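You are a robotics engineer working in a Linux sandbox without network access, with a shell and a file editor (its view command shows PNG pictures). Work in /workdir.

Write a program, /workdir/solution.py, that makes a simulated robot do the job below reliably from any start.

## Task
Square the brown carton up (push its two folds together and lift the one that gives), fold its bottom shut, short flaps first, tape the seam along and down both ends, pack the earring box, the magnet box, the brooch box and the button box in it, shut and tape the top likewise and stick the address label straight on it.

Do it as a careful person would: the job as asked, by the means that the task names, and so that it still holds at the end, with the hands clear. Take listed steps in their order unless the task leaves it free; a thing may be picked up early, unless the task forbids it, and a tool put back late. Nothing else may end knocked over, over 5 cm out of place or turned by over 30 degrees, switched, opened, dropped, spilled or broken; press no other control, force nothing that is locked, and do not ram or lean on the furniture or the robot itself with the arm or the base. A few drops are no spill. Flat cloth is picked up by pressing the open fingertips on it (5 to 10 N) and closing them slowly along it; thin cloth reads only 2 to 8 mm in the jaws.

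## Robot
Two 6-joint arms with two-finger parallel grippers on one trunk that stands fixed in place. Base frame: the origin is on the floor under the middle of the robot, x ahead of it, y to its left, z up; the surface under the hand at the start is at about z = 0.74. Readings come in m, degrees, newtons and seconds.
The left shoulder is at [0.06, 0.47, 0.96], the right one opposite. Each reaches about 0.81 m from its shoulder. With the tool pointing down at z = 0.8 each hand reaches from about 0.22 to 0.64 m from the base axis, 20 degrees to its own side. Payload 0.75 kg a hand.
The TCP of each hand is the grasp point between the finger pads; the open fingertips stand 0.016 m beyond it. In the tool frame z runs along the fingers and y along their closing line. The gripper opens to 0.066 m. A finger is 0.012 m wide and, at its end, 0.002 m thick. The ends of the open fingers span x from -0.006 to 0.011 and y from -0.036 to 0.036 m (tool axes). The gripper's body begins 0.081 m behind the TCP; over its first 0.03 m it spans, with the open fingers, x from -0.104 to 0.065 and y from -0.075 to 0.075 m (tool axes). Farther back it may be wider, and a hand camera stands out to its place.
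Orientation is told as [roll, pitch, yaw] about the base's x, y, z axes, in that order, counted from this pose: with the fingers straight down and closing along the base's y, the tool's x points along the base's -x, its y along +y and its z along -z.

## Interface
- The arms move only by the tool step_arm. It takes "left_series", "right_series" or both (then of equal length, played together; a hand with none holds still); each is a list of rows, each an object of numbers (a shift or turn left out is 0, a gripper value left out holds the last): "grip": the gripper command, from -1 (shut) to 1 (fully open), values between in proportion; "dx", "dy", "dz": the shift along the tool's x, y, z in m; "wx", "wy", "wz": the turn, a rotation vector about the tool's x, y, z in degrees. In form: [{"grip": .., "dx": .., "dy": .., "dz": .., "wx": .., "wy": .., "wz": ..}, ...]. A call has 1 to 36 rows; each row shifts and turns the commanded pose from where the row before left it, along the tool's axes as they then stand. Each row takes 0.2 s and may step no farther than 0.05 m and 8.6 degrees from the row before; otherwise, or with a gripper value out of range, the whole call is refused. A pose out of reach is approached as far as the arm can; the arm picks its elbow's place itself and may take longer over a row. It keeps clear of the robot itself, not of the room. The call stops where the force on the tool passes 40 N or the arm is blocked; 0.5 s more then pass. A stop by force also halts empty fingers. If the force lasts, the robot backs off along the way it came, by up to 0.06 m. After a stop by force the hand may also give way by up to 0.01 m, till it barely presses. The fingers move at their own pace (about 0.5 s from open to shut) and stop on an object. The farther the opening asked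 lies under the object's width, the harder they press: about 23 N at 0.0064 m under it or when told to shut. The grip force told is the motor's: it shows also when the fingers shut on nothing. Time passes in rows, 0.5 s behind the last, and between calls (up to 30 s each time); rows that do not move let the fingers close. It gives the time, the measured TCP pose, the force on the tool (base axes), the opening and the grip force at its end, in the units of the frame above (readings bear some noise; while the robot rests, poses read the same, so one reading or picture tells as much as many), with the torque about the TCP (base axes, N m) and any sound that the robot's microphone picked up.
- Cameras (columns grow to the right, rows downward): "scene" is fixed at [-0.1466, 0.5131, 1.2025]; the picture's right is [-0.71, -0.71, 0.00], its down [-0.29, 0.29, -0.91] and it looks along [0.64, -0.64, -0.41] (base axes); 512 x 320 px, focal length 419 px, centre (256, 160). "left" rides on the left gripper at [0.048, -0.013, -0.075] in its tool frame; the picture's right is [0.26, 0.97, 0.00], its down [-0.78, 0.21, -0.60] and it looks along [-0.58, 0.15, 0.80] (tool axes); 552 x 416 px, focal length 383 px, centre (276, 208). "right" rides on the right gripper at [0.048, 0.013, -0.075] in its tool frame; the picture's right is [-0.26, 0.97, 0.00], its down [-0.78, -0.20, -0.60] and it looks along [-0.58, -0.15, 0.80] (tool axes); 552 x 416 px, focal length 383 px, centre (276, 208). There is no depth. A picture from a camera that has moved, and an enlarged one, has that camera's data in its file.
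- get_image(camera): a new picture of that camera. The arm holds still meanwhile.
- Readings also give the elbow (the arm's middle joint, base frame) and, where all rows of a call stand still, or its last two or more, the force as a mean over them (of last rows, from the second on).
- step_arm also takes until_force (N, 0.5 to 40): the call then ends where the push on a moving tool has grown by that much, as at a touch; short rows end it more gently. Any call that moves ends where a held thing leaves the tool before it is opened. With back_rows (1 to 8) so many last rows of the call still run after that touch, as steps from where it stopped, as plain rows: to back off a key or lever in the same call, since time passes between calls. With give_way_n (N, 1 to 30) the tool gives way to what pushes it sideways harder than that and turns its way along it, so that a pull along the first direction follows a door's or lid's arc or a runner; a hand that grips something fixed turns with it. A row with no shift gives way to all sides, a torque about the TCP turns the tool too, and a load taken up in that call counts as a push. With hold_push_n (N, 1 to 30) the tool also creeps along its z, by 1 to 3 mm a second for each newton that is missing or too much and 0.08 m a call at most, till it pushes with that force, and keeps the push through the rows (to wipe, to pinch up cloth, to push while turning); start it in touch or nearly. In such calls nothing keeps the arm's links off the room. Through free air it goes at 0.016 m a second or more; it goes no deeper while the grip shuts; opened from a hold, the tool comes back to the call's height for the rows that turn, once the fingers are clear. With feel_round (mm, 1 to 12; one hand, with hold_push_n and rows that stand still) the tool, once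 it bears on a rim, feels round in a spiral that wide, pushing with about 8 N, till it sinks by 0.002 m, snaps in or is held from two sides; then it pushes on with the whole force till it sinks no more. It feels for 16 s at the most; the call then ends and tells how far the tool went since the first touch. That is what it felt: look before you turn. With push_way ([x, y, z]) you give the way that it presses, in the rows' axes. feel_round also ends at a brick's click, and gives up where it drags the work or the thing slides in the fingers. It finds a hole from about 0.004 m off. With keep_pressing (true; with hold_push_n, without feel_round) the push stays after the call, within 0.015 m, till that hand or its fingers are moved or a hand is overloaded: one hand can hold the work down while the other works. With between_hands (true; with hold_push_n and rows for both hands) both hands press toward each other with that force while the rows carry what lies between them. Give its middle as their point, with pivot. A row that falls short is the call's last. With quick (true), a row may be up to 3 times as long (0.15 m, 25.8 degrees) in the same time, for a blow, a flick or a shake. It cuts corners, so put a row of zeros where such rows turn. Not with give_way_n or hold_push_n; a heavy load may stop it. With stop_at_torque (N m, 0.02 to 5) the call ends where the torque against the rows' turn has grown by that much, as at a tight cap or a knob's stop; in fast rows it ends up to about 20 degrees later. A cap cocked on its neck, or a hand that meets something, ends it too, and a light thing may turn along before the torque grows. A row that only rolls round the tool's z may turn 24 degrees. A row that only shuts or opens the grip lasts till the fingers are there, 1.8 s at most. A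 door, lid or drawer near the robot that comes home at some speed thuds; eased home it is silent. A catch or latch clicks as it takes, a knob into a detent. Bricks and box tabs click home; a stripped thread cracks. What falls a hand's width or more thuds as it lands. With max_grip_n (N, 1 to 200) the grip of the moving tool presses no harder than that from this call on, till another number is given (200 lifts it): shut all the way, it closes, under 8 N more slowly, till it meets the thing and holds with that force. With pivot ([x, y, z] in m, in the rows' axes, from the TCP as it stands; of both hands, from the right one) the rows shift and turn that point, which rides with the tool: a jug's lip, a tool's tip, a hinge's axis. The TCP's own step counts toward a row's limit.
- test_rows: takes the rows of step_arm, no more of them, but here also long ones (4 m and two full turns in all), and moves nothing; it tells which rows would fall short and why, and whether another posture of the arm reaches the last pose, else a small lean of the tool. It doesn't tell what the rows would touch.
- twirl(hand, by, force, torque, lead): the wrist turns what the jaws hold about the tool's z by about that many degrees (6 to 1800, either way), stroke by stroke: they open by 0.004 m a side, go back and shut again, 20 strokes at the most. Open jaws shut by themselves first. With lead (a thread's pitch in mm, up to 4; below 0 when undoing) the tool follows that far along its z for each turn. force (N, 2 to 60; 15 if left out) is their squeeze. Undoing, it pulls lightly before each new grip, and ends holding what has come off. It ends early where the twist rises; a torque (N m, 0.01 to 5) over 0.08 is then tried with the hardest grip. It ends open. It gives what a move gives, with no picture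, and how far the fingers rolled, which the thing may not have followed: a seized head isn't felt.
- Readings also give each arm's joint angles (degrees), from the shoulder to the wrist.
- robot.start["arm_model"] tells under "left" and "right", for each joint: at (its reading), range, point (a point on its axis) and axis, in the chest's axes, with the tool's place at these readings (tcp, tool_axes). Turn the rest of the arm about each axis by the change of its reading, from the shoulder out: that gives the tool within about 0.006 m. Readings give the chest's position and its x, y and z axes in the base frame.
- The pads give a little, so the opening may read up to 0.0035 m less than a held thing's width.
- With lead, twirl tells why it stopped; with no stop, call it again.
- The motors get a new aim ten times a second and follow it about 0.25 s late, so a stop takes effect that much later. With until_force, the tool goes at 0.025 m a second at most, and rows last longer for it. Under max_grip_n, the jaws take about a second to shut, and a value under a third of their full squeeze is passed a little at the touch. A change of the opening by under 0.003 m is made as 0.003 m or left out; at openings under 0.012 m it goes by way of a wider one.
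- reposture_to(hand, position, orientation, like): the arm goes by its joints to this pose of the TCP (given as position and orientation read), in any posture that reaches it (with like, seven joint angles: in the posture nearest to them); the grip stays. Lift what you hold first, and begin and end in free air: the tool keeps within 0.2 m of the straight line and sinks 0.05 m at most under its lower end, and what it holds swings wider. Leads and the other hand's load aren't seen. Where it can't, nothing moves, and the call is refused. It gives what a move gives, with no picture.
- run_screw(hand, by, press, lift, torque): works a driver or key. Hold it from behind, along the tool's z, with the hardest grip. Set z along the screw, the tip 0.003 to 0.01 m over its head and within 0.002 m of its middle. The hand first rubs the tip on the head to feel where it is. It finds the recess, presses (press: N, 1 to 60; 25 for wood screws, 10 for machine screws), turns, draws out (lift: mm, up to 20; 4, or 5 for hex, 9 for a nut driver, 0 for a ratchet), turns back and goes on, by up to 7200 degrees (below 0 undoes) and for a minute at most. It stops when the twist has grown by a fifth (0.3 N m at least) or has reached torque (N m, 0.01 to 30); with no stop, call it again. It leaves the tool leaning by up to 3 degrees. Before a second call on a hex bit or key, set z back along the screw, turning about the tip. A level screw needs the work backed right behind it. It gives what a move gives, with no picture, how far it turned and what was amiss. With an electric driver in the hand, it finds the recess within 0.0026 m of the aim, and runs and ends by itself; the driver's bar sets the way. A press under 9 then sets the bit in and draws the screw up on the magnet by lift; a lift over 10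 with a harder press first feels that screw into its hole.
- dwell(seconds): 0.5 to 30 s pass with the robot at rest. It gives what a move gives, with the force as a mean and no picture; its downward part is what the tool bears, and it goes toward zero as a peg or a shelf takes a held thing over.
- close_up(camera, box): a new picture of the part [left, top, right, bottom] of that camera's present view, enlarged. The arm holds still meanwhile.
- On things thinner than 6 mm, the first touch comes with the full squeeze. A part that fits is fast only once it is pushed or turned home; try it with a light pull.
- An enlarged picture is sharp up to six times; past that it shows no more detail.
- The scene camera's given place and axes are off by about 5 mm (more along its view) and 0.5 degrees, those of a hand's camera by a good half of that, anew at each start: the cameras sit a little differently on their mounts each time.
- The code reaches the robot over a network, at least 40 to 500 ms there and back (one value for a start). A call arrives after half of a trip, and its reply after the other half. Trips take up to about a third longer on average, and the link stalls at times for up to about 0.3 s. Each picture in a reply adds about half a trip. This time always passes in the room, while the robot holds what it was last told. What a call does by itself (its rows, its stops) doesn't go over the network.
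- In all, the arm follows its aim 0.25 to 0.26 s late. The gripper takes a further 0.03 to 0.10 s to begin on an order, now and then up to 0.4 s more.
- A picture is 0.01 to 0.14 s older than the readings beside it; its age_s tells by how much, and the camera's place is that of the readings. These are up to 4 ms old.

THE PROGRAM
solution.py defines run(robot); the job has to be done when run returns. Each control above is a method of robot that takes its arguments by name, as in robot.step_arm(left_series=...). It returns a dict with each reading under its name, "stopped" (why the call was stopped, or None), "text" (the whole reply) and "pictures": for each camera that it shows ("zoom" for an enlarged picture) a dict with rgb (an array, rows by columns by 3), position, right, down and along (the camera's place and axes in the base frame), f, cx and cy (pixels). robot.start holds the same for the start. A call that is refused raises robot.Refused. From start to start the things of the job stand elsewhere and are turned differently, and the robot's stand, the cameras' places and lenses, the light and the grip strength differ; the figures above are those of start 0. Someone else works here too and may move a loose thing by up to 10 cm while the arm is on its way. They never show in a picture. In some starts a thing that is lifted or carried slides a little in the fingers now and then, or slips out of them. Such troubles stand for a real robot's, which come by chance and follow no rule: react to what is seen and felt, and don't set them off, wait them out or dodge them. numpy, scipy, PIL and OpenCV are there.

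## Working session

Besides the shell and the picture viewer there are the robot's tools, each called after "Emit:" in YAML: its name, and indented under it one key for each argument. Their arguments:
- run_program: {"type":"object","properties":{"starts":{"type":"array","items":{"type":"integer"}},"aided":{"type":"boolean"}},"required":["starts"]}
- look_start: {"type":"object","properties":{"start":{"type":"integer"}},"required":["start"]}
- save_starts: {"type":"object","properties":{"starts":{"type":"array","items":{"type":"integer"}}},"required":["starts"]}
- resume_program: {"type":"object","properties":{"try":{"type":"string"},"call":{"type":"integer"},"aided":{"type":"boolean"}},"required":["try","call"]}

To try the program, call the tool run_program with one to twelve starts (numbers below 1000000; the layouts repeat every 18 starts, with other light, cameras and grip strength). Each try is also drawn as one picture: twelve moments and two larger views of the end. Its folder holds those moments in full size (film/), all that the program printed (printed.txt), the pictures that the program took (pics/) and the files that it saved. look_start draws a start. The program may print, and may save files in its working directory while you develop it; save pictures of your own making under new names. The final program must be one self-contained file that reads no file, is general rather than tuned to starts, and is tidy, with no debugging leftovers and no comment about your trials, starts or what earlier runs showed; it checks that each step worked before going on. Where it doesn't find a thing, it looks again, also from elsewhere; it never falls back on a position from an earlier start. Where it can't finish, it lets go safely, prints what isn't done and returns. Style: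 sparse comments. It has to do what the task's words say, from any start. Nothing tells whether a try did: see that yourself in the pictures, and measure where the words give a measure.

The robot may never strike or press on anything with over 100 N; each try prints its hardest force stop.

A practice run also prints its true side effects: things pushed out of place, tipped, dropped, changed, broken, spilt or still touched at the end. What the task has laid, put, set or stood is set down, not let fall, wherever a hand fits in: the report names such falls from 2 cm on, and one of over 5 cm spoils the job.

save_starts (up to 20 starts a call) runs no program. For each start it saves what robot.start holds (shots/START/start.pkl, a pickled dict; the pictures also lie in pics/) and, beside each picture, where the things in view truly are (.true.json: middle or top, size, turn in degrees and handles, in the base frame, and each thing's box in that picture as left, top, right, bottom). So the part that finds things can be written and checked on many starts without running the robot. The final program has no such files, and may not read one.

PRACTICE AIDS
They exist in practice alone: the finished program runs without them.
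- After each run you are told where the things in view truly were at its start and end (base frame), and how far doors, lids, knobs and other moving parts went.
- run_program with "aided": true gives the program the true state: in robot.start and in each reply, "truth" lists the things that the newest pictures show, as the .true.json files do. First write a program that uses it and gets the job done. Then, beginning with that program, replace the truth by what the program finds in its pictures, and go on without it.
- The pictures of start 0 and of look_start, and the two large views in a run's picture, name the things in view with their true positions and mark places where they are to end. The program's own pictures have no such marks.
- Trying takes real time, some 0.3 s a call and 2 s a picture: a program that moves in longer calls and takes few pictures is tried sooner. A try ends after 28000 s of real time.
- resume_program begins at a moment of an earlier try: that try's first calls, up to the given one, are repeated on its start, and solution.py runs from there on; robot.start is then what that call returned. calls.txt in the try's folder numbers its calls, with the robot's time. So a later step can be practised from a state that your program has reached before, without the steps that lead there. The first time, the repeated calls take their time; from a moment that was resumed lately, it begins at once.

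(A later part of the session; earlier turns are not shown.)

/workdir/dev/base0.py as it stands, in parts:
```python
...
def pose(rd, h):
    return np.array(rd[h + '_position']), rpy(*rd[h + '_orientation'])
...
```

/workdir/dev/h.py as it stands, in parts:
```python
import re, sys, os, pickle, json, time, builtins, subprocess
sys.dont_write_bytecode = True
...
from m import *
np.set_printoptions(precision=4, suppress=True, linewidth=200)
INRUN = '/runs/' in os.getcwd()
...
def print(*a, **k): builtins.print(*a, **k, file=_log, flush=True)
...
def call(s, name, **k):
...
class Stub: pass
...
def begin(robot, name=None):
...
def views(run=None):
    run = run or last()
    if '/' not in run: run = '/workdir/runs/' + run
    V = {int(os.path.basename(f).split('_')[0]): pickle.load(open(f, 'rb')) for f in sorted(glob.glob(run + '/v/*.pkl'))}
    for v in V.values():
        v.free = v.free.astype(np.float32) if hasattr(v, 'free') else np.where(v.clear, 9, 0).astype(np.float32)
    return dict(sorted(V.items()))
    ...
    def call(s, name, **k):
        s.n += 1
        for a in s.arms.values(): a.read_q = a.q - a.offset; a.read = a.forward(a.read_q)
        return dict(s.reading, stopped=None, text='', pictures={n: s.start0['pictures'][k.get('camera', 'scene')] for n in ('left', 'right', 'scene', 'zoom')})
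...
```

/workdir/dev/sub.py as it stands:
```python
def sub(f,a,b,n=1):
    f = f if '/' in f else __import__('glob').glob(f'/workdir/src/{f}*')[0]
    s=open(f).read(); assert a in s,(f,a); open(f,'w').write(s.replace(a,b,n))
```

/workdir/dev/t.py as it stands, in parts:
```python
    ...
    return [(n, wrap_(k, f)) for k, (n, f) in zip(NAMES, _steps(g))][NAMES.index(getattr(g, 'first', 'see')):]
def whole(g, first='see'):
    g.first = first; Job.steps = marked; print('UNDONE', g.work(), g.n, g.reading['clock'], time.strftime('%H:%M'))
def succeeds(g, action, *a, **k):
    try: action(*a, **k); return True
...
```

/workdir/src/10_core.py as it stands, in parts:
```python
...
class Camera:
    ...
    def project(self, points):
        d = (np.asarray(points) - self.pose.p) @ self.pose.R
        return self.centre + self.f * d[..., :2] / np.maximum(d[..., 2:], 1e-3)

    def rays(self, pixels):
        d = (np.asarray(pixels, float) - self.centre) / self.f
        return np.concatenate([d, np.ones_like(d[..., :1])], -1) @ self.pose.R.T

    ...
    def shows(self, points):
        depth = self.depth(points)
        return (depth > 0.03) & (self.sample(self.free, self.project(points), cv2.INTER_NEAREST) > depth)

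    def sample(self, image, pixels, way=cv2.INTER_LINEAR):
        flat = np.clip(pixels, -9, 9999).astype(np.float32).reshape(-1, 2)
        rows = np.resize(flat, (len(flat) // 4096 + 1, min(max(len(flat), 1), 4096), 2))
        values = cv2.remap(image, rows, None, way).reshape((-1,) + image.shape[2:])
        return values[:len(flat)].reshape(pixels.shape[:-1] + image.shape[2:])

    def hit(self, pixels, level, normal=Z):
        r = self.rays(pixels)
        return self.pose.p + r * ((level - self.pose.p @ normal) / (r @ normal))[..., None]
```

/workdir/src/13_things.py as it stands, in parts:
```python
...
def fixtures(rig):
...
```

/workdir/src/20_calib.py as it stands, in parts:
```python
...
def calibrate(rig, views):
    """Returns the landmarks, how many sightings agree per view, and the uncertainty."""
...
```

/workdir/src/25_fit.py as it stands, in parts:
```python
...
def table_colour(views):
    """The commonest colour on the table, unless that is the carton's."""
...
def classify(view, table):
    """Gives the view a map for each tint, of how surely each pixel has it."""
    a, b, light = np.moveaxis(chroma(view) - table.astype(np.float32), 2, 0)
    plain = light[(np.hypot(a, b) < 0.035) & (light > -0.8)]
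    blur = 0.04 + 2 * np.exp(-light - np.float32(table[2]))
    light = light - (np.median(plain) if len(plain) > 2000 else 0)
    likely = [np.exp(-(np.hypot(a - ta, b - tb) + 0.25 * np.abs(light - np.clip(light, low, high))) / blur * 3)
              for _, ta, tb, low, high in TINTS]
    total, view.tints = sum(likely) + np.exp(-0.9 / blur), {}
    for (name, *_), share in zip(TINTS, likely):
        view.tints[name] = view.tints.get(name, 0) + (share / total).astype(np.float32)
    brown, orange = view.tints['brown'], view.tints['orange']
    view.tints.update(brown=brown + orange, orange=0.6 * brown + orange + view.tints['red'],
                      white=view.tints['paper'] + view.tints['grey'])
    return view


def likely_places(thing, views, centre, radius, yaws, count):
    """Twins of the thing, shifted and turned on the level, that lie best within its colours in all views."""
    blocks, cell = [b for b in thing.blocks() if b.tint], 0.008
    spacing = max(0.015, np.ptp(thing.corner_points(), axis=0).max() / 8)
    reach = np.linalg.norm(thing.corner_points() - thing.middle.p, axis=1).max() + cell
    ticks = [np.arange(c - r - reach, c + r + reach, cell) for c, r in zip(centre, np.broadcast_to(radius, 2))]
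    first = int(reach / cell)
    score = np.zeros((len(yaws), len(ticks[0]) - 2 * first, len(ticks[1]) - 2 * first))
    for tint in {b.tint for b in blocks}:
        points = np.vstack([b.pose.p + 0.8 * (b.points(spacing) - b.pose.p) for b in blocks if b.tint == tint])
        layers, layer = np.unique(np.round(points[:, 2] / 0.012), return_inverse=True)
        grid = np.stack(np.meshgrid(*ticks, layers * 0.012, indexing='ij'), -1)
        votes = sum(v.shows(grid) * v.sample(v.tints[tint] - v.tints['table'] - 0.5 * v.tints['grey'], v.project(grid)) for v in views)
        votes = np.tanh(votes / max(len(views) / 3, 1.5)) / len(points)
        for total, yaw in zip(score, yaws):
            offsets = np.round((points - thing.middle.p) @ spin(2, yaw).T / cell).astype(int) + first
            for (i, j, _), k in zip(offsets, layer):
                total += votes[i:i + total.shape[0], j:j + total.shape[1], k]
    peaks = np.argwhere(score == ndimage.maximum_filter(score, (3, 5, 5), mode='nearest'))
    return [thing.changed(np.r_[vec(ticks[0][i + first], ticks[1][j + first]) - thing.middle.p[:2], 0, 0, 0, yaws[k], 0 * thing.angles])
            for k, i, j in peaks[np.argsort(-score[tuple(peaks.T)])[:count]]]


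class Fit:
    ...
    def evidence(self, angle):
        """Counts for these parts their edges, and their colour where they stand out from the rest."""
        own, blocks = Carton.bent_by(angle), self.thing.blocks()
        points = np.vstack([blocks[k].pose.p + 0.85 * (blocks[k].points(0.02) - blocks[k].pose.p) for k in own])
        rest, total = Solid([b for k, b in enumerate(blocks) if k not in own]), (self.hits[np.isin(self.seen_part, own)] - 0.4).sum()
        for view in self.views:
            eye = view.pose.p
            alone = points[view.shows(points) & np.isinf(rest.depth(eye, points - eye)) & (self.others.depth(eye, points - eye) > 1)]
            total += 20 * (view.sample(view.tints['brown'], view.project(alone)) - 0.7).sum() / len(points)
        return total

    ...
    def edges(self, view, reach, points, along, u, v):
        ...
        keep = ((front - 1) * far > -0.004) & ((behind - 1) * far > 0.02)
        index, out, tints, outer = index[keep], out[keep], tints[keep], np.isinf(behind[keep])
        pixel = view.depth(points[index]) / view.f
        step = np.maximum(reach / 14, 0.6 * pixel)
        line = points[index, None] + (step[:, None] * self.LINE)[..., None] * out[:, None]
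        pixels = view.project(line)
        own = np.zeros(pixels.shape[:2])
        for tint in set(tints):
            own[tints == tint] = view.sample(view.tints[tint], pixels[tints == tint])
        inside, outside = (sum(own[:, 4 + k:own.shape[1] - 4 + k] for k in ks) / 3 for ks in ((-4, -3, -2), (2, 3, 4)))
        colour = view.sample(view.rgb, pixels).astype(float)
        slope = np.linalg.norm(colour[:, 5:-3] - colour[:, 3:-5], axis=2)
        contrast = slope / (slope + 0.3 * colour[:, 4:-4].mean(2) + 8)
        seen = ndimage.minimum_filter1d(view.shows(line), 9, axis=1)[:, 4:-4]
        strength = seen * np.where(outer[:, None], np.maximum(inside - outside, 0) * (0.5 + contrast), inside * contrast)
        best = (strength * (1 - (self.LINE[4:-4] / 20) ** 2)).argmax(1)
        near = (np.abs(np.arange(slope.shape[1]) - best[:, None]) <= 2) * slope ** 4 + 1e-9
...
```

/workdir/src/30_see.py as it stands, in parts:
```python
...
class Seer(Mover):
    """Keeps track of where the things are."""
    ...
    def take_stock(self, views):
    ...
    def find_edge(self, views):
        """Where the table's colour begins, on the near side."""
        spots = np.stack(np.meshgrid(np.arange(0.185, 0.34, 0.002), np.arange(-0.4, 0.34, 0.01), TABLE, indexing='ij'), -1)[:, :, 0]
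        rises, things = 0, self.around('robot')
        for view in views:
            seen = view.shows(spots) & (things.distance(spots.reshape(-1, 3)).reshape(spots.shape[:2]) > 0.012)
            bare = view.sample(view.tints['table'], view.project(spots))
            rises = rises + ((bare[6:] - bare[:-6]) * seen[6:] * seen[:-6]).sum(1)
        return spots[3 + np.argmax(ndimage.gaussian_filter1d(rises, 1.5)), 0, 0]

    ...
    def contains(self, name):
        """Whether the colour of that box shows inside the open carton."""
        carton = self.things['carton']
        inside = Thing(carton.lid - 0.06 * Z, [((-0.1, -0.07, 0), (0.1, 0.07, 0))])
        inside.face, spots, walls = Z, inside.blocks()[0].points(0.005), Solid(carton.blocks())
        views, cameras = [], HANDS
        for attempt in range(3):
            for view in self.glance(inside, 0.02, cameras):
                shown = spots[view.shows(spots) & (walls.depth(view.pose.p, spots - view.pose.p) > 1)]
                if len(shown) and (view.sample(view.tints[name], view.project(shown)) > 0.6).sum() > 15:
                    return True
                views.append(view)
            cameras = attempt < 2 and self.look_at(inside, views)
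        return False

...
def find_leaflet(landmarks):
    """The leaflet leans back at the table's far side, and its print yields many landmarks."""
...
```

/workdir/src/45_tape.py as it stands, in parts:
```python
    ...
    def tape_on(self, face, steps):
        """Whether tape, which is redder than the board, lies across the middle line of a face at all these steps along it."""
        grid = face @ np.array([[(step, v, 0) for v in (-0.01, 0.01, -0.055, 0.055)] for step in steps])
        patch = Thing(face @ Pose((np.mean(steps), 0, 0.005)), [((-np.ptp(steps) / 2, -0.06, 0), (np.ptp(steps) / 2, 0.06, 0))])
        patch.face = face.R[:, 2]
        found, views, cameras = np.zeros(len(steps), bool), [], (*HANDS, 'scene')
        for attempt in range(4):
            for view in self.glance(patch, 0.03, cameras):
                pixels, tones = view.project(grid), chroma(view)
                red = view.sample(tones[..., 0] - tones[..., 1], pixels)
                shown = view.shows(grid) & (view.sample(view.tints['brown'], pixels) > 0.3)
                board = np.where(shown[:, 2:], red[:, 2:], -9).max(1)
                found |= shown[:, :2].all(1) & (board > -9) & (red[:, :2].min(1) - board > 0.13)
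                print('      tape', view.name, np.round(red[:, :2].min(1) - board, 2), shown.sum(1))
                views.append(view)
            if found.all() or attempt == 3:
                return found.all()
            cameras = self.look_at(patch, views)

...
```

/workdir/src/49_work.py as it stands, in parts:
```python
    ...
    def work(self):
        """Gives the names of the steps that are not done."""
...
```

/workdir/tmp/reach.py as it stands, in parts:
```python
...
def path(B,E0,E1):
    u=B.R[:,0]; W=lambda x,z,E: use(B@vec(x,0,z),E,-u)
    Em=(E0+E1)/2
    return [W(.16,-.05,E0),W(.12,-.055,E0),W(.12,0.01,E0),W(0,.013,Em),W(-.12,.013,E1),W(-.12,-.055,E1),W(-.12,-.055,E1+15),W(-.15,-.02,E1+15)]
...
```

```bash
cd /workdir; free -m; sed -n 80,157p src/20_calib.py; ls dev tmp | head -80 | tr '\n' ' '
```

```text
               total        used        free      shared  buff/cache   available
Mem:            3984         363        2112          13        1753        3621
Swap:              0           0           0

    x = state()
    for step in range(24):
        apply(x)
        moves = np.zeros((len(views), 6, 30))
        for v, m in zip(views, moves):
            first = {'left': 6, 'right': 18, 'scene': 24}[v.name]
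            m[:3, first:first + 3], m[3:, first + 3:first + 6] = v.pose.R, np.radians(v.pose.R)
            if v.name != 'scene':
                arm = rig.arms[v.name]
                _, directions, pivots = arm.chain(v.read_q + arm.offset)
                m[:, first - 6:first] = np.radians(np.c_[np.cross(directions, v.pose.p - pivots), directions].T)
        R = np.array([v.pose.R for v in views])[which]
        d = points[point] - np.array([v.pose.p for v in views])[which]
        local = np.einsum('nji,nj->ni', R, d)
        depth = np.maximum(local[:, 2:], 0.02)
        error = centre + focal * local[:, :2] / depth - pixels
        miss = np.linalg.norm(error, axis=1)
        scale = max(0.6, blur * 0.75 ** step)
        weight = (local[:, 2] > 0.03) / (1 + (miss / scale / 2) ** 2) / scale
        lens = np.zeros((len(d), 2, 3))
        lens[:, 0, 0] = lens[:, 1, 1] = 1
        lens[:, :, 2] = -local[:, :2] / depth
        by_point = np.einsum('nij,nkj->nik', lens * (focal / depth * weight[:, None])[:, :, None], R)
        by_rig = np.concatenate([-by_point, np.cross(by_point, d[:, None, :])], 2) @ moves[which]
        V = np.tile(np.eye(3) * 100.0, (len(points), 1, 1))
        W, g = np.zeros((len(points), 30, 3)), np.zeros((len(points), 3))
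        r = error * weight[:, None]
        np.add.at(V, point, by_point.transpose(0, 2, 1) @ by_point)
        np.add.at(W, point, by_rig.transpose(0, 2, 1) @ by_point)
        np.add.at(g, point, np.einsum('nij,ni->nj', by_point, r))
        Vi = np.linalg.inv(V)
        J = by_rig.reshape(-1, 30)
        trust = 0.25
        H = trust * (J.T @ J - np.einsum('pik,pjk->ij', W @ Vi, W)) + np.diag(spread ** -2.0)
        b = trust * (J.T @ r.ravel() - np.einsum('pik,pk->i', W @ Vi, g)) + x / spread ** 2
        dx = -np.linalg.solve(H, b)
        points = points - np.einsum('pij,pj->pi', Vi, g + dx @ W)
        x = x + dx
    apply(x)
    return points, miss, np.linalg.inv(H)


def calibrate(rig, views):
    """Returns the landmarks, how many sightings agree per view, and the uncertainty."""
    found = [features(v) for v in views]
    for slack, blur in ((0.17, 25.0), (0.012, 3.0), (0.005, 1.0)):
        points, sightings = link_features(views, found, slack)
        if len(points) < 30:
            raise Trouble('too little is seen to calibrate the arms')
        points, miss, covariance = adjust(rig, views, points, sightings, blur)
    good = sightings[miss < 1.2].astype(int)
    for arm in rig.arms.values():
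        arm.rebase()
    return points[np.bincount(good[:, 1], minlength=len(points)) >= 3], np.bincount(good[:, 0], minlength=len(views)), covariance


SURVEY = {
    'left': [(-61, -18, 122, 22, 26, -78), (-60, -20, 142, 44, 29, -71), (-24, 9, 82, -32, 93, -51),
             (-33, 26, 65, -40, 97, -66), (-29, 29, 57, -16, 93, 16), (-27, 39, 61, -40, 102, 28),
             (-1, 31, 76, -54, 108, 58), (10, 11, 122, -57, 77, 19), (-39, -12, 125, -71, 22, -26),
             (-47, -7, 130, -17, 22, 39), (4, -18, 152, -77, 49, 75)],
    'right': [(24, 25, 75, 39, 87, 20), (5, -7, 102, 34, 83, 76), (-28, -2, 98, 37, 94, 43),
              (-9, 16, 86, 63, 102, 3), (-44, -27, 119, 44, 80, -61), (-34, -16, 128, 38, 83, -90),
              (24, -33, 151, 73, 23, -38), (51, 7, 93, 5, 71, -30), (46, 7, 75, -18, 97, -38),
              (60, 16, 59, -18, 108, 41), (67, -23, 126, -45, 38, 125)]}


def survey(rig):
    """Looks over the table from many postures and calibrates on what is seen."""
    for hand, arm in rig.arms.items():
        rig.reposture(hand, arm.inverse(Pose((0.33, 0.2 * arm.side, 1.07), DOWN), vec(0, 0, 90, 0, 90, 0)))
    views = []
    for left, right in zip(SURVEY['left'], SURVEY['right']):
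        rig.swing(left=vec(*left), right=vec(*right), rest=2)
        views += [rig.look(h) for h in HANDS]
    views.append(rig.look('scene'))
    return views, calibrate(rig, views)[0]
dev: L __pycache__ all ba0.py ba1.py base0.py build.py design.py dry go h.py lag lib.py mont.py ov.py p.py plot.py su sub.py sv t.py tcal.py top.py x.py  tmp: a.py a.txt b.py b.txt ba_009_start12.pkl ba_009_start7.pkl col.pkl dry_0.txt dry_1.txt dry_10.txt dry_11.txt dry_12.txt dry_13.txt dry_14.txt dry_15.txt dry_16.txt dry_17.txt dry_2.txt dry_3.txt dry_4.txt dry_5.txt dry_6.txt dry_7.txt dry_8.txt dry_9.txt e.py f1.py k0.py k1.py k2.py k3.py k4.py k5.py k6.py k7.py k_0.pkl k_1.pkl k_10.pkl k_11.pkl k_12.pkl k_13.pkl k_14.pkl k_15.pkl k_16.pkl k_17.pkl k_2.pkl k_3.pkl k_4.pkl k_5.pkl k_6.pkl k_7.pkl k_8.pkl k_9.pkl 
```

```bash
cd /workdir; cat > tmp/o2.py <<'E'
import os; os.environ['OMP_NUM_THREADS']='1'
import sys, resource; sys.path.insert(0,'/workdir/dev')
from t import *
def rss(t): print(t, resource.getrusage(0).ru_maxrss//1024, round(time.process_time()))
rss('import')
V=list(views('052_start12').values())[:24]; g=begin(None,'raw_12') if os.path.exists('ck/raw_12.pkl') else begin(None,'cal_12')
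rss('views')
L=calibrate(g,V[:23])[0]; rss('cal')
g.things=fixtures(g); g.things['leaflet']=find_leaflet(L)
g.tables = {name: table_colour([v for v in V if v.name == name]) for name in (*HANDS, 'scene')}
V=[classify(v,g.tables[v.name]) for v in V]; rss('class')
Seer.observe=lambda *a,**k: print('observe',a[1])
g.take_stock(V); rss('stock')
E
python3 tmp/o2.py 2>&1 | tail -12
```

```text
import 91 0
views 158 0
cal 228 10
class 466 11
stock 473 16
```

```bash
cd /workdir; grep -n "tints\[" src/*.py dev/*.py | grep -v "^dev/m.py" | cut -c1-190; PYTHONPATH=dev python3 - <<'E'
from sub import sub
sub('10', """    def hit(self, pixels, level, normal=Z):
        r = self.rays(pixels)
        return self.pose.p + r * ((level - self.pose.p @ normal) / (r @ normal))[..., None]
""", """    def tint(self, name, pixels):
        return self.sample(self.tints[name], pixels) / np.float32(255)
""")
sub('25', """    total, view.tints = sum(likely) + np.exp(-0.9 / blur), {}
    for (name, *_), share in zip(TINTS, likely):
        view.tints[name] = view.tints.get(name, 0) + (share / total).astype(np.float32)
    brown, orange = view.tints['brown'], view.tints['orange']
    view.tints.update(brown=brown + orange, orange=0.6 * brown + orange + view.tints['red'],
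                      white=view.tints['paper'] + view.tints['grey'])
""", """    total, maps = sum(likely) + np.exp(-0.9 / blur), {}
    for (name, *_), share in zip(TINTS, likely):
        maps[name] = maps.get(name, 0) + share / total
    maps.update(brown=maps['brown'] + maps['orange'], orange=0.6 * maps['brown'] + maps['orange'] + maps['red'],
                white=maps['paper'] + maps['grey'])
    view.tints = {name: cv2.convertScaleAbs(share, alpha=255) for name, share in maps.items()}
""")
sub('25', """        votes = sum(v.shows(grid) * v.sample(v.tints[tint] - v.tints['table'] - 0.5 * v.tints['grey'], v.project(grid)) for v in views)
""", """        votes = sum(v.shows(grid) * weight * v.tint(name, v.project(grid)) for v in views for name, weight in ((tint, 1), ('table', -1), ('grey', -0.5)))
""")
sub('25', "view.sample(view.tints['brown'], view.project(alone))", "view.tint('brown', view.project(alone))")
sub('25', "view.sample(view.tints[tint], pixels[tints == tint])", "view.tint(tint, pixels[tints == tint])")
sub('30', "view.sample(view.tints['table'], view.project(spots))", "view.tint('table', view.project(spots))")
sub('30', "view.sample(view.tints[name], view.project(shown))", "view.tint(name, view.project(shown))")
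sub('45', "view.sample(view.tints['brown'], pixels)", "view.tint('brown', pixels)")
sub('25', """        votes = sum(v.shows(grid) * weight * v.tint(name, v.project(grid)) for v in views for name, weight in ((tint, 1), ('table', -1), ('grey', -0.5)))
""", """        votes = sum(v.shows(grid) * (v.tint(tint, at) - v.tint('table', at) - 0.5 * v.tint('grey', at))
                    for v in views for at in [v.project(grid)])
""")
E
grep -n "\.hit(" src/*.py; grep -n "tints\[" src/*.py | cut -c1-150; python3 tmp/o2.py 2>&1 | tail -12
```

```text
src/25_fit.py:39:        view.tints[name] = view.tints.get(name, 0) + (share / total).astype(np.float32)
src/25_fit.py:40:    brown, orange = view.tints['brown'], view.tints['orange']
src/25_fit.py:41:    view.tints.update(brown=brown + orange, orange=0.6 * brown + orange + view.tints['red'],
src/25_fit.py:42:                      white=view.tints['paper'] + view.tints['grey'])
src/25_fit.py:58:        votes = sum(v.shows(grid) * v.sample(v.tints[tint] - v.tints['table'] - 0.5 * v.tints['grey'], v.project(grid)) for v in views)
src/25_fit.py:105:            total += 20 * (view.sample(view.tints['brown'], view.project(alone)) - 0.7).sum() / len(points)
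src/25_fit.py:120:        far, tints = np.linalg.norm(rays[index], axis=1), self.tints[self.part[index]]
src/25_fit.py:127:        index, out, tints, outer = index[keep], out[keep], tints[keep], np.isinf(behind[keep])
src/25_fit.py:134:            own[tints == tint] = view.sample(view.tints[tint], pixels[tints == tint])
src/30_see.py:37:            bare = view.sample(view.tints['table'], view.project(spots))
src/30_see.py:145:                if len(shown) and (view.sample(view.tints[name], view.project(shown)) > 0.6).sum() > 15:
src/45_tape.py:172:                shown = view.shows(grid) & (view.sample(view.tints['brown'], pixels) > 0.3)
src/10_core.py:187:        return self.sample(self.tints[name], pixels) / np.float32(255)
src/25_fit.py:121:        far, tints = np.linalg.norm(rays[index], axis=1), self.tints[self.part[index]]
src/25_fit.py:128:        index, out, tints, outer = index[keep], out[keep], tints[keep], np.isinf(behind[keep])
import 91 0
views 158 0
cal 228 9
class 279 10
stock 288 15
```

```bash
cd /workdir; python3 - <<'E'
s=open('dev/t.py').read()
s=s.replace("""def whole(g, first='see'):
    g.first = first; Job.steps = marked; print('UNDONE', g.work(), g.n, g.reading['clock'], time.strftime('%H:%M'))
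""","""class Late(BaseException): pass
def whole(g, first='see', hours=3.0):
    g.first = first; Job.steps = marked; t0 = time.time(); call = Rig.call
    def timed(s, *a, **k):
        if time.time() - t0 > hours * 3600: raise Late
        return call(s, *a, **k)
    Rig.call = timed
    try: print('UNDONE', g.work(), g.n, g.reading['clock'], time.strftime('%H:%M'), 'cpu', round(time.process_time()))
    except Late: print('LATE', g.n, g.reading['clock'], 'cpu', round(time.process_time()))
    finally: Rig.call = call
""")
open('dev/t.py','w').write(s)
s=open('dev/h.py').read()
s=s.replace("import re, sys, os,","import os; os.environ['OMP_NUM_THREADS'] = os.environ['OPENBLAS_NUM_THREADS'] = '1'\nimport re, sys, os,").replace("np.set_printoptions(","cv2.setNumThreads(1); np.set_printoptions(")
open('dev/h.py','w').write(s)
E
dev/all label 3 9 | cut -c1-150; dev/go "" "whole(g, hours=2.75)"; cat solution.py
```

```text
3: == label 382 ok (25s)
9: == label 415 ok (30s)
import sys; sys.path.insert(0, '/workdir/dev')
from t import *
def run(robot):
    g = begin(robot, ''.replace('@', tag_of()))
    try:
        whole(g, hours=2.75)
    except Trouble as e:
        print('TROUBLE', e); mark(g, 'trouble_' + tag_of())
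```

Emit:
run_program:
  starts: [18,21,22,24,25,26,27,28,29,31,35]
  aided: true

```text
start 18: the program ran to its end; ended at 911 s after 693 calls; force stops 0; side effects: none; picture: runs/081_start18/film.png
truly, at the start (base frame, m): brown carton middle [0.439, -0.115, 0.742], turned -90.0 degrees; earring box middle [0.343, 0.064, 0.753], turned 35.0 degrees; brown carton inside top [0.397, -0.115, 0.818], turned -90.0 degrees; magnet box middle [0.44, 0.181, 0.755], turned -123.0 degrees; brooch box middle [0.465, 0.057, 0.752], turned 2.0 degrees; button box middle [0.318, 0.231, 0.754], turned -91.0 degrees; address label middle [0.595, 0.182, 0.815], turned -108.0 degrees; brown carton front bottom flap middle [0.353, -0.115, 0.742], turned to 0.0 degrees (shut 90.0, open 0.0); brown carton back bottom flap middle [0.353, -0.265, 0.751], turned to 0.0 degrees (shut 90.0, open 0.0); brown carton left bottom flap middle [0.357, -0.085, 0.748], turned to 0.0 degrees (shut 90.0, open 0.0); brown carton back wall middle [0.439, -0.265, 0.751], turned to 178.0 degrees (shut 90.0, open 0.0); brown carton left wall middle [0.439, -0.085, 0.748], turned to 2.0 degrees (shut 90.0, open 0.0); brown carton right bottom flap middle [0.357, -0.295, 0.744], turned to -0.0 degrees (shut 90.0, open 0.0); brown carton right wall middle [0.439, -0.295, 0.744], turned to 2.0 degrees (shut 90.0, open 0.0); brown carton front top flap middle [0.526, -0.115, 0.742], turned to 0.0 degrees (shut 90.0, open 0.0); brown carton back top flap middle [0.525, -0.265, 0.751], turned to 0.0 degrees (shut 90.0, open 0.0)
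truly, at the end (base frame, m): brown carton inside top [0.436, -0.045, 0.818], turned -107.0 degrees; magnet box middle [0.298, 0.323, 0.755], turned -2.0 degrees; brooch box middle [0.479, 0.306, 0.752], turned 149.0 degrees; button box middle [0.318, 0.231, 0.754], turned -91.0 degrees; address label middle [0.595, 0.182, 0.815], turned -108.0 degrees; brown carton right bottom flap middle [0.346, -0.206, 0.744], turned to 0.0 degrees (shut 90.0, open 0.0); brown carton back bottom flap middle [0.351, -0.176, 0.751], turned to 0.3 degrees (shut 90.0, open 0.0); brown carton right wall middle [0.425, -0.23, 0.744], turned to 2.0 degrees (shut 90.0, open 0.0); brown carton back wall middle [0.433, -0.201, 0.751], turned to 178.0 degrees (shut 90.0, open 0.0); toadstool cap middle [0.51, 0.425, 0.749], turned 90.0 degrees; brown carton right top flap middle [0.504, -0.253, 0.744], turned to 0.0 degrees (shut 90.0, open 0.0); toadstool cap middle [0.51, 0.495, 0.749], turned 90.0 degrees; brown carton back top flap middle [0.516, -0.226, 0.751], turned to 0.4 degrees (shut 90.0, open 0.0); red tape gun middle [0.51, -0.553, 0.769], turned 10.0 degrees; chimney pot middle [0.5, 0.595, 0.752], turned 90.0 degrees; cat figure middle [0.559, 0.55, 0.766], turned -96.0 degrees
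truly, parts that move: brown carton front bottom flap turns from 90 (shut) to 0 (open) degrees: 0 at the start, 0 to 0.3 on the way, 0.2 at the end; brown carton back bottom flap turns from 90 (shut) to 0 (open) degrees: 0 at the start, -0.1 to 0.3 on the way, 0.3 at the end; brown carton left bottom flap turns from 90 (shut) to 0 (open) degrees: 0 at the start, 0 to 0.4 on the way, 0.1 at the end; brown carton back wall turns from 90 (shut) to 0 (open) degrees: 178 at the start, 177.5 to 178 on the way, 178 at the end; brown carton left wall turns from 90 (shut) to 0 (open) degrees: 2 at the start, 2 to 2.5 on the way, 2 at the end; brown carton right bottom flap turns from 90 (shut) to 0 (open) degrees: -0 at the start, -0 to 0.2 on the way, 0 at the end; brown carton right wall turns from 90 (shut) to 0 (open) degrees: 2 at the start, 2 to 2.5 on the way, 2 at the end; brown carton front top flap turns from 90 (shut) to 0 (open) degrees: 0 at the start, 0 to 0.6 on the way, 0.4 at the end

start 21: the program ran to its end; ended at 1239 s after 600 calls; force stops 0; side effects: none; picture: runs/081_start21/film.png
truly, at the start (base frame, m): brown carton middle [0.477, -0.15, 0.742], turned -105.0 degrees; earring box middle [0.54, 0.028, 0.753], turned 124.0 degrees; brown carton inside top [0.436, -0.139, 0.818], turned -105.0 degrees; magnet box middle [0.351, 0.196, 0.755], turned 19.0 degrees; brooch box middle [0.382, 0.037, 0.752], turned 137.0 degrees; button box middle [0.485, 0.216, 0.754], turned 89.0 degrees; address label middle [0.607, 0.178, 0.815], turned -100.0 degrees; brown carton back bottom flap middle [0.354, -0.272, 0.751], turned to 0.0 degrees (shut 90.0, open 0.0); brown carton front bottom flap middle [0.394, -0.127,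 0.742], turned to 0.0 degrees (shut 90.0, open 0.0); brown carton back wall middle [0.438, -0.295, 0.751], turned to 178.0 degrees (shut 90.0, open 0.0); brown carton left bottom flap middle [0.405, -0.099, 0.748], turned to 0.0 degrees (shut 90.0, open 0.0); brown carton left wall middle [0.485, -0.121, 0.748], turned to 2.0 degrees (shut 90.0, open 0.0); brown carton back top flap middle [0.521, -0.317, 0.751], turned to 0.0 degrees (shut 90.0, open 0.0); brown carton front top flap middle [0.56, -0.172, 0.742], turned to 0.0 degrees (shut 90.0, open 0.0); brown carton left top flap middle [0.564, -0.142, 0.748], turned to 0.0 degrees (shut 90.0, open 0.0); label feeder middle [0.633, 0.174, 0.777], turned -100.0 degrees
truly, at the end (base frame, m): brown carton middle [0.365, -0.19, 0.864], turned -40.0 degrees; earring box middle [0.329, 0.231, 0.753], turned 90.0 degrees; brown carton inside top [0.414, -0.131, 0.906], turned -40.0 degrees; magnet box middle [0.463, 0.314, 0.755], turned 91.0 degrees; brooch box middle [0.552, 0.326, 0.752], turned -90.0 degrees; button box middle [0.356, 0.313, 0.754], turned -150.0 degrees; address label middle [0.607, 0.178, 0.815], turned -100.0 degrees; brown carton front bottom flap middle [0.389, -0.16, 0.912], turned to 90.3 degrees (shut 90.0, open 0.0); brown carton right bottom flap middle [0.469, -0.175, 0.908], turned to 90.0 degrees (shut 90.0, open 0.0); brown carton left bottom flap middle [0.362, -0.089, 0.908], turned to 90.0 degrees (shut 90.0, open 0.0); brown carton right wall middle [0.498, -0.2, 0.864], turned to 88.1 degrees (shut 90.0, open 0.0); brown carton front top flap middle [0.365, -0.189, 0.778], turned to 1.2 degrees (shut 90.0, open 0.0); brown carton back bottom flap middle [0.442, -0.104,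 0.912], turned to 90.3 degrees (shut 90.0, open 0.0); brown carton left wall middle [0.333, -0.064, 0.864], turned to 88.1 degrees (shut 90.0, open 0.0); brown carton right top flap middle [0.498, -0.2, 0.782], turned to -0.0 degrees (shut 90.0, open 0.0); brown carton back wall middle [0.466, -0.075, 0.864], turned to 91.9 degrees (shut 90.0, open 0.0)
truly, parts that move: brown carton back bottom flap turns from 90 (shut) to 0 (open) degrees: 0 at the start, 0 to 90.4 on the way, 90.3 at the end; brown carton front bottom flap turns from 90 (shut) to 0 (open) degrees: 0 at the start, -0.1 to 90.4 on the way, 90.3 at the end; brown carton back wall turns from 90 (shut) to 0 (open) degrees: 178 at the start, 45 to 178 on the way, 91.9 at the end; brown carton left bottom flap turns from 90 (shut) to 0 (open) degrees: 0 at the start, 0 to 146.2 on the way, 90 at the end; brown carton left wall turns from 90 (shut) to 0 (open) degrees: 2 at the start, 2 to 135 on the way, 88.1 at the end; brown carton back top flap turns from 90 (shut) to 0 (open) degrees: 0 at the start, -1.2 to 5.1 on the way, 0.3 at the end; brown carton front top flap turns from 90 (shut) to 0 (open) degrees: 0 at the start, -0.2 to 3.8 on the way, 1.2 at the end; brown carton left top flap turns from 90 (shut) to 0 (open) degrees: 0 at the start, 0 to 0 on the way, -0 at the end

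start 22: the program ran to its end; ended at 405 s after 282 calls; force stops 0; side effects: none; picture: runs/081_start22/film.png
truly, at the start (base frame, m): earring box middle [0.385, -0.035, 0.753], turned 159.0 degrees; brown carton inside top [0.44, -0.21, 0.818], turned -113.0 degrees; magnet box middle [0.426, 0.149, 0.755], turned -79.0 degrees; brooch box middle [0.515, -0.047, 0.752], turned 108.0 degrees; button box middle [0.394, 0.244, 0.754], turned 3.0 degrees; address label middle [0.572, 0.095, 0.815], turned -85.0 degrees; brown carton back wall middle [0.421, -0.364, 0.751], turned to 178.0 degrees (shut 90.0, open 0.0); brown carton back bottom flap middle [0.342, -0.331, 0.751], turned to 0.0 degrees (shut 90.0, open 0.0); brown carton right wall middle [0.41, -0.392, 0.744], turned to 2.0 degrees (shut 90.0, open 0.0); brown carton right bottom flap middle [0.334, -0.36, 0.744], turned to -0.0 degrees (shut 90.0, open 0.0); brown carton back top flap middle [0.501, -0.398, 0.751], turned to 0.0 degrees (shut 90.0, open 0.0); brown carton right top flap middle [0.486, -0.424, 0.744], turned to -0.0 degrees (shut 90.0, open 0.0); brown carton front bottom flap middle [0.4, -0.193, 0.742], turned to 0.0 degrees (shut 90.0, open 0.0); brown carton left wall middle [0.491, -0.198, 0.748], turned to 2.0 degrees (shut 90.0, open 0.0); brown carton left bottom flap middle [0.415, -0.166, 0.748], turned to 0.0 degrees (shut 90.0, open 0.0); label feeder middle [0.598, 0.097, 0.777], turned -85.0 degrees
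truly, at the end (base frame, m): earring box middle [0.444, 0.322, 0.753], turned -90.0 degrees; brown carton inside top [0.406, -0.123, 0.819], turned -116.0 degrees; magnet box middle [0.278, 0.306, 0.755], turned 89.0 degrees; brooch box middle [0.535, 0.307, 0.752], turned 180.0 degrees; button box middle [0.394, 0.244, 0.754], turned 3.0 degrees; address label middle [0.572, 0.095, 0.815], turned -85.0 degrees; toadstool stem middle [0.346, 0.416, 0.768], turned -90.0 degrees; corner log middle [0.346, 0.46, 0.779], turned -90.0 degrees; brown carton back wall middle [0.381, -0.273, 0.777], turned to 168.1 degrees (shut 90.0, open 0.0); toadstool stem middle [0.394, 0.416, 0.768], turned -90.0 degrees; brown carton back bottom flap middle [0.303, -0.236, 0.776], turned to 1.5 degrees (shut 90.0, open 0.0); corner log middle [0.394, 0.46, 0.779], turned -90.0 degrees; brown carton right wall middle [0.367, -0.302, 0.757], turned to 11.9 degrees (shut 90.0, open 0.0); brown carton right bottom flap middle [0.293, -0.267, 0.757], turned to -0.6 degrees (shut 90.0, open 0.0); corner log middle [0.346, 0.504, 0.779], turned -90.0 degrees; corner log middle [0.394, 0.504, 0.779], turned -90.0 degrees
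truly, parts that move: brown carton back wall turns from 90 (shut) to 0 (open) degrees: 178 at the start, 168 to 178 on the way, 168.1 at the end; brown carton back bottom flap turns from 90 (shut) to 0 (open) degrees: 0 at the start, 0 to 1.5 on the way, 1.5 at the end; brown carton right wall turns from 90 (shut) to 0 (open) degrees: 2 at the start, 2 to 12 on the way, 11.9 at the end; brown carton right bottom flap turns from 90 (shut) to 0 (open) degrees: -0 at the start, -0.6 to -0 on the way, -0.6 at the end; brown carton back top flap turns from 90 (shut) to 0 (open) degrees: 0 at the start, 0 to 0 on the way, 0 at the end; brown carton right top flap turns from 90 (shut) to 0 (open) degrees: -0 at the start, -0 to -0 on the way, 0 at the end; brown carton front bottom flap turns from 90 (shut) to 0 (open) degrees: 0 at the start, 0 to 0 on the way, -0 at the end; brown carton left wall turns from 90 (shut) to 0 (open) degrees: 2 at the start, 2 to 12 on the way, 11.9 at the end

start 24: the program ran to its end; ended at 2240 s after 1136 calls; force stops 0; side effects: none; picture: runs/081_start24/film.png
truly, at the start (base frame, m): brown carton middle [0.387, -0.141, 0.742], turned -61.0 degrees; earring box middle [0.307, 0.031, 0.753], turned 9.0 degrees; brown carton inside top [0.35, -0.161, 0.818], turned -61.0 degrees; magnet box middle [0.317, 0.155, 0.755], turned 155.0 degrees; brooch box middle [0.486, 0.232, 0.752], turned 33.0 degrees; button box middle [0.331, 0.262, 0.754], turned 162.0 degrees; address label middle [0.585, 0.18, 0.815], turned -97.0 degrees; brown carton left bottom flap middle [0.3, -0.155, 0.748], turned to 0.0 degrees (shut 90.0, open 0.0); brown carton front bottom flap middle [0.312, -0.183, 0.742], turned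 to 0.0 degrees (shut 90.0, open 0.0); brown carton left wall middle [0.373, -0.115, 0.748], turned to 2.0 degrees (shut 90.0, open 0.0); brown carton back bottom flap middle [0.384, -0.314, 0.751], turned to 0.0 degrees (shut 90.0, open 0.0); brown carton left top flap middle [0.445, -0.075, 0.748], turned to 0.0 degrees (shut 90.0, open 0.0); brown carton back wall middle [0.459, -0.272, 0.751], turned to 178.0 degrees (shut 90.0, open 0.0); brown carton front top flap middle [0.463, -0.1, 0.742], turned to 0.0 degrees (shut 90.0, open 0.0); brown carton right bottom flap middle [0.402, -0.339, 0.744], turned to -0.0 degrees (shut 90.0, open 0.0); brown carton right wall middle [0.474, -0.299, 0.744], turned to 2.0 degrees (shut 90.0, open 0.0)
truly, at the end (base frame, m): brown carton middle [0.451, -0.081, 0.79], turned -44.0 degrees; address label middle [0.374, -0.163, 0.84], turned -134.0 degrees; brown carton back top flap middle [0.374, -0.167, 0.838], turned to 90.3 degrees (shut 90.0, open 0.0); toadstool stem middle [0.346, 0.466, 0.768], turned -90.0 degrees; corner log middle [0.346, 0.51, 0.779], turned -90.0 degrees; brown carton back wall middle [0.347, -0.195, 0.79], turned to 92.0 degrees (shut 90.0, open 0.0); toadstool stem middle [0.394, 0.466, 0.768], turned -90.0 degrees; brown carton right top flap middle [0.447, -0.187, 0.834], turned to 90.0 degrees (shut 90.0, open 0.0); corner log middle [0.394, 0.51, 0.779], turned -90.0 degrees; corner log middle [0.346, 0.554, 0.779], turned -90.0 degrees; corner log middle [0.394, 0.554, 0.779], turned -90.0 degrees; brown carton right wall middle [0.476, -0.213, 0.79], turned to 88.0 degrees (shut 90.0, open 0.0); brown carton left top flap middle [0.351, -0.089, 0.834], turned to 90.0 degrees (shut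 90.0, open 0.0); brown carton front top flap middle [0.424, -0.108, 0.838], turned to 90.2 degrees (shut 90.0, open 0.0); red tape gun middle [0.451, -0.54, 0.769], turned 2.0 degrees; toadstool cap middle [0.51, 0.425, 0.749], turned 90.0 degrees
truly, parts that move: brown carton left bottom flap turns from 90 (shut) to 0 (open) degrees: 0 at the start, -0.7 to 154.7 on the way, 89.8 at the end; brown carton front bottom flap turns from 90 (shut) to 0 (open) degrees: 0 at the start, 0 to 90.4 on the way, 90.2 at the end; brown carton left wall turns from 90 (shut) to 0 (open) degrees: 2 at the start, 2 to 135 on the way, 88 at the end; brown carton back bottom flap turns from 90 (shut) to 0 (open) degrees: 0 at the start, 0 to 90.4 on the way, 90 at the end; brown carton left top flap turns from 90 (shut) to 0 (open) degrees: 0 at the start, -0.1 to 146.7 on the way, 90 at the end; brown carton back wall turns from 90 (shut) to 0 (open) degrees: 178 at the start, 45 to 178 on the way, 92 at the end; brown carton front top flap turns from 90 (shut) to 0 (open) degrees: 0 at the start, -70.2 to 90.4 on the way, 90.2 at the end; brown carton right bottom flap turns from 90 (shut) to 0 (open) degrees: -0 at the start, -0 to 153.3 on the way, 89.8 at the end

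start 25: the program ran to its end; ended at 482 s after 322 calls; force stops 3, the hardest at 40 N; side effects: none; picture: runs/081_start25/film.png
truly, at the start (base frame, m): brown carton middle [0.424, -0.137, 0.742], turned -92.0 degrees; earring box middle [0.3, 0.025, 0.753], turned -105.0 degrees; brown carton inside top [0.382, -0.136, 0.818], turned -92.0 degrees; magnet box middle [0.302, 0.204, 0.755], turned 148.0 degrees; brooch box middle [0.407, 0.068, 0.752], turned -104.0 degrees; button box middle [0.398, 0.2, 0.754], turned 75.0 degrees; address label middle [0.581, 0.086, 0.815], turned -86.0 degrees; brown carton back bottom flap middle [0.332, -0.284, 0.751], turned to 0.0 degrees (shut 90.0, open 0.0); brown carton back wall middle [0.419, -0.287, 0.751], turned to 178.0 degrees (shut 90.0, open 0.0); brown carton front bottom flap middle [0.338, -0.134, 0.742], turned to 0.0 degrees (shut 90.0, open 0.0); brown carton left bottom flap middle [0.343, -0.104, 0.748], turned to 0.0 degrees (shut 90.0, open 0.0); brown carton right bottom flap middle [0.335, -0.314, 0.744], turned to -0.0 degrees (shut 90.0, open 0.0); brown carton left wall middle [0.425, -0.107, 0.748], turned to 2.0 degrees (shut 90.0, open 0.0); brown carton right wall middle [0.417, -0.318, 0.744], turned to 2.0 degrees (shut 90.0, open 0.0); brown carton back top flap middle [0.505, -0.29, 0.751], turned to 0.0 degrees (shut 90.0, open 0.0); brown carton front top flap middle [0.51, -0.14, 0.742], turned to 0.0 degrees (shut 90.0, open 0.0)
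truly, at the end (base frame, m): brown carton middle [0.42, -0.149, 0.742], turned -111.0 degrees; earring box middle [0.27, 0.252, 0.753], turned -150.0 degrees; brown carton inside top [0.381, -0.134, 0.819], turned -111.0 degrees; magnet box middle [0.241, 0.329, 0.755], turned -180.0 degrees; button box middle [0.332, 0.316, 0.754], turned -90.0 degrees; address label middle [0.581, 0.086, 0.815], turned -86.0 degrees; toadstool stem middle [0.296, 0.466, 0.768], turned -90.0 degrees; toadstool stem middle [0.344, 0.466, 0.768], turned -90.0 degrees; brown carton right wall middle [0.354, -0.317, 0.744], turned to 2.0 degrees (shut 90.0, open 0.0); corner log middle [0.344, 0.51, 0.779], turned -90.0 degrees; brown carton back wall middle [0.365, -0.289, 0.751], turned to 178.0 degrees (shut 90.0, open 0.0); brown carton right bottom flap middle [0.278, -0.287, 0.744], turned to 0.0 degrees (shut 90.0, open 0.0); brown carton back bottom flap middle [0.285, -0.257, 0.751], turned to 0.0 degrees (shut 90.0, open 0.0); brown carton right top flap middle [0.431, -0.347, 0.744], turned to 0.0 degrees (shut 90.0, open 0.0); brown carton back top flap middle [0.446, -0.32, 0.751], turned to 0.0 degrees (shut 90.0, open 0.0); corner log middle [0.344, 0.554, 0.779], turned -90.0 degrees
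truly, parts that move: brown carton back bottom flap turns from 90 (shut) to 0 (open) degrees: 0 at the start, 0 to 0 on the way, 0 at the end; brown carton back wall turns from 90 (shut) to 0 (open) degrees: 178 at the start, 178 to 178 on the way, 178 at the end; brown carton front bottom flap turns from 90 (shut) to 0 (open) degrees: 0 at the start, 0 to 0 on the way, -0 at the end; brown carton left bottom flap turns from 90 (shut) to 0 (open) degrees: 0 at the start, 0 to 0.4 on the way, 0.4 at the end; brown carton right bottom flap turns from 90 (shut) to 0 (open) degrees: -0 at the start, -0 to -0 on the way, 0 at the end; brown carton left wall turns from 90 (shut) to 0 (open) degrees: 2 at the start, 2 to 2 on the way, 2 at the end; brown carton right wall turns from 90 (shut) to 0 (open) degrees: 2 at the start, 2 to 2 on the way, 2 at the end; brown carton back top flap turns from 90 (shut) to 0 (open) degrees: 0 at the start, 0 to 0 on the way, 0 at the end

start 26: the program ran to its end; ended at 2039 s after 1035 calls; force stops 0; side effects: none; picture: runs/081_start26/film.png
truly, at the start (base frame, m): brown carton middle [0.451, -0.196, 0.742], turned -100.0 degrees; earring box middle [0.292, 0.025, 0.753], turned 2.0 degrees; brown carton inside top [0.41, -0.188, 0.818], turned -100.0 degrees; magnet box middle [0.402, 0.117, 0.755], turned 74.0 degrees; brooch box middle [0.369, 0.248, 0.752], turned -7.0 degrees; button box middle [0.452, 0.225, 0.754], turned -76.0 degrees; address label middle [0.57, 0.094, 0.815], turned -90.0 degrees; label feeder middle [0.596, 0.094, 0.777], turned -90.0 degrees; brown carton left bottom flap middle [0.375, -0.152, 0.748], turned to 0.0 degrees (shut 90.0, open 0.0); brown carton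 front bottom flap middle [0.366, -0.181, 0.742], turned to 0.0 degrees (shut 90.0, open 0.0); brown carton back bottom flap middle [0.341, -0.329, 0.751], turned to 0.0 degrees (shut 90.0, open 0.0); toadstool cap middle [0.51, 0.375, 0.749], turned 90.0 degrees; brown carton left wall middle [0.456, -0.166, 0.748], turned to 2.0 degrees (shut 90.0, open 0.0); brown carton back wall middle [0.426, -0.343, 0.751], turned to 178.0 degrees (shut 90.0, open 0.0); brown carton right bottom flap middle [0.339, -0.359, 0.744], turned to -0.0 degrees (shut 90.0, open 0.0); brown carton left top flap middle [0.537, -0.18, 0.748], turned to 0.0 degrees (shut 90.0, open 0.0)
truly, at the end (base frame, m): brown carton middle [0.448, -0.083, 0.79], turned -42.0 degrees; address label middle [0.372, -0.163, 0.84], turned -133.0 degrees; brown carton back top flap middle [0.372, -0.17, 0.838], turned to 90.3 degrees (shut 90.0, open 0.0); brown carton back wall middle [0.347, -0.198, 0.79], turned to 91.1 degrees (shut 90.0, open 0.0); brown carton right top flap middle [0.448, -0.187, 0.834], turned to 90.0 degrees (shut 90.0, open 0.0); brown carton right wall middle [0.476, -0.213, 0.79], turned to 88.9 degrees (shut 90.0, open 0.0); brown carton left top flap middle [0.347, -0.094, 0.834], turned to 90.0 degrees (shut 90.0, open 0.0); brown carton front top flap middle [0.422, -0.111, 0.838], turned to 90.2 degrees (shut 90.0, open 0.0); toadstool cap middle [0.51, 0.375, 0.749], turned 90.0 degrees; brown carton left wall middle [0.318, -0.069, 0.79], turned to 88.9 degrees (shut 90.0, open 0.0); red tape gun middle [0.467, -0.595, 0.769], turned 12.0 degrees
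truly, parts that move: brown carton left bottom flap turns from 90 (shut) to 0 (open) degrees: 0 at the start, -0.6 to 146.4 on the way, 89.7 at the end; brown carton front bottom flap turns from 90 (shut) to 0 (open) degrees: 0 at the start, -0.1 to 90.4 on the way, 90 at the end; brown carton back bottom flap turns from 90 (shut) to 0 (open) degrees: 0 at the start, 0 to 90.4 on the way, 90 at the end; brown carton left wall turns from 90 (shut) to 0 (open) degrees: 2 at the start, 2 to 135 on the way, 88.9 at the end; brown carton back wall turns from 90 (shut) to 0 (open) degrees: 178 at the start, 45 to 178 on the way, 91.1 at the end; brown carton right bottom flap turns from 90 (shut) to 0 (open) degrees: -0 at the start, -0.1 to 146 on the way, 89.7 at the end; brown carton left top flap turns from 90 (shut) to 0 (open) degrees: 0 at the start, -0.1 to 147.3 on the way, 90 at the end; brown carton front top flap turns from 90 (shut) to 0 (open) degrees: 0 at the start, -71.7 to 90.4 on the way, 90.2 at the end

start 27: the program ran to its end; ended at 793 s after 445 calls; force stops 0; side effects: none; picture: runs/081_start27/film.png
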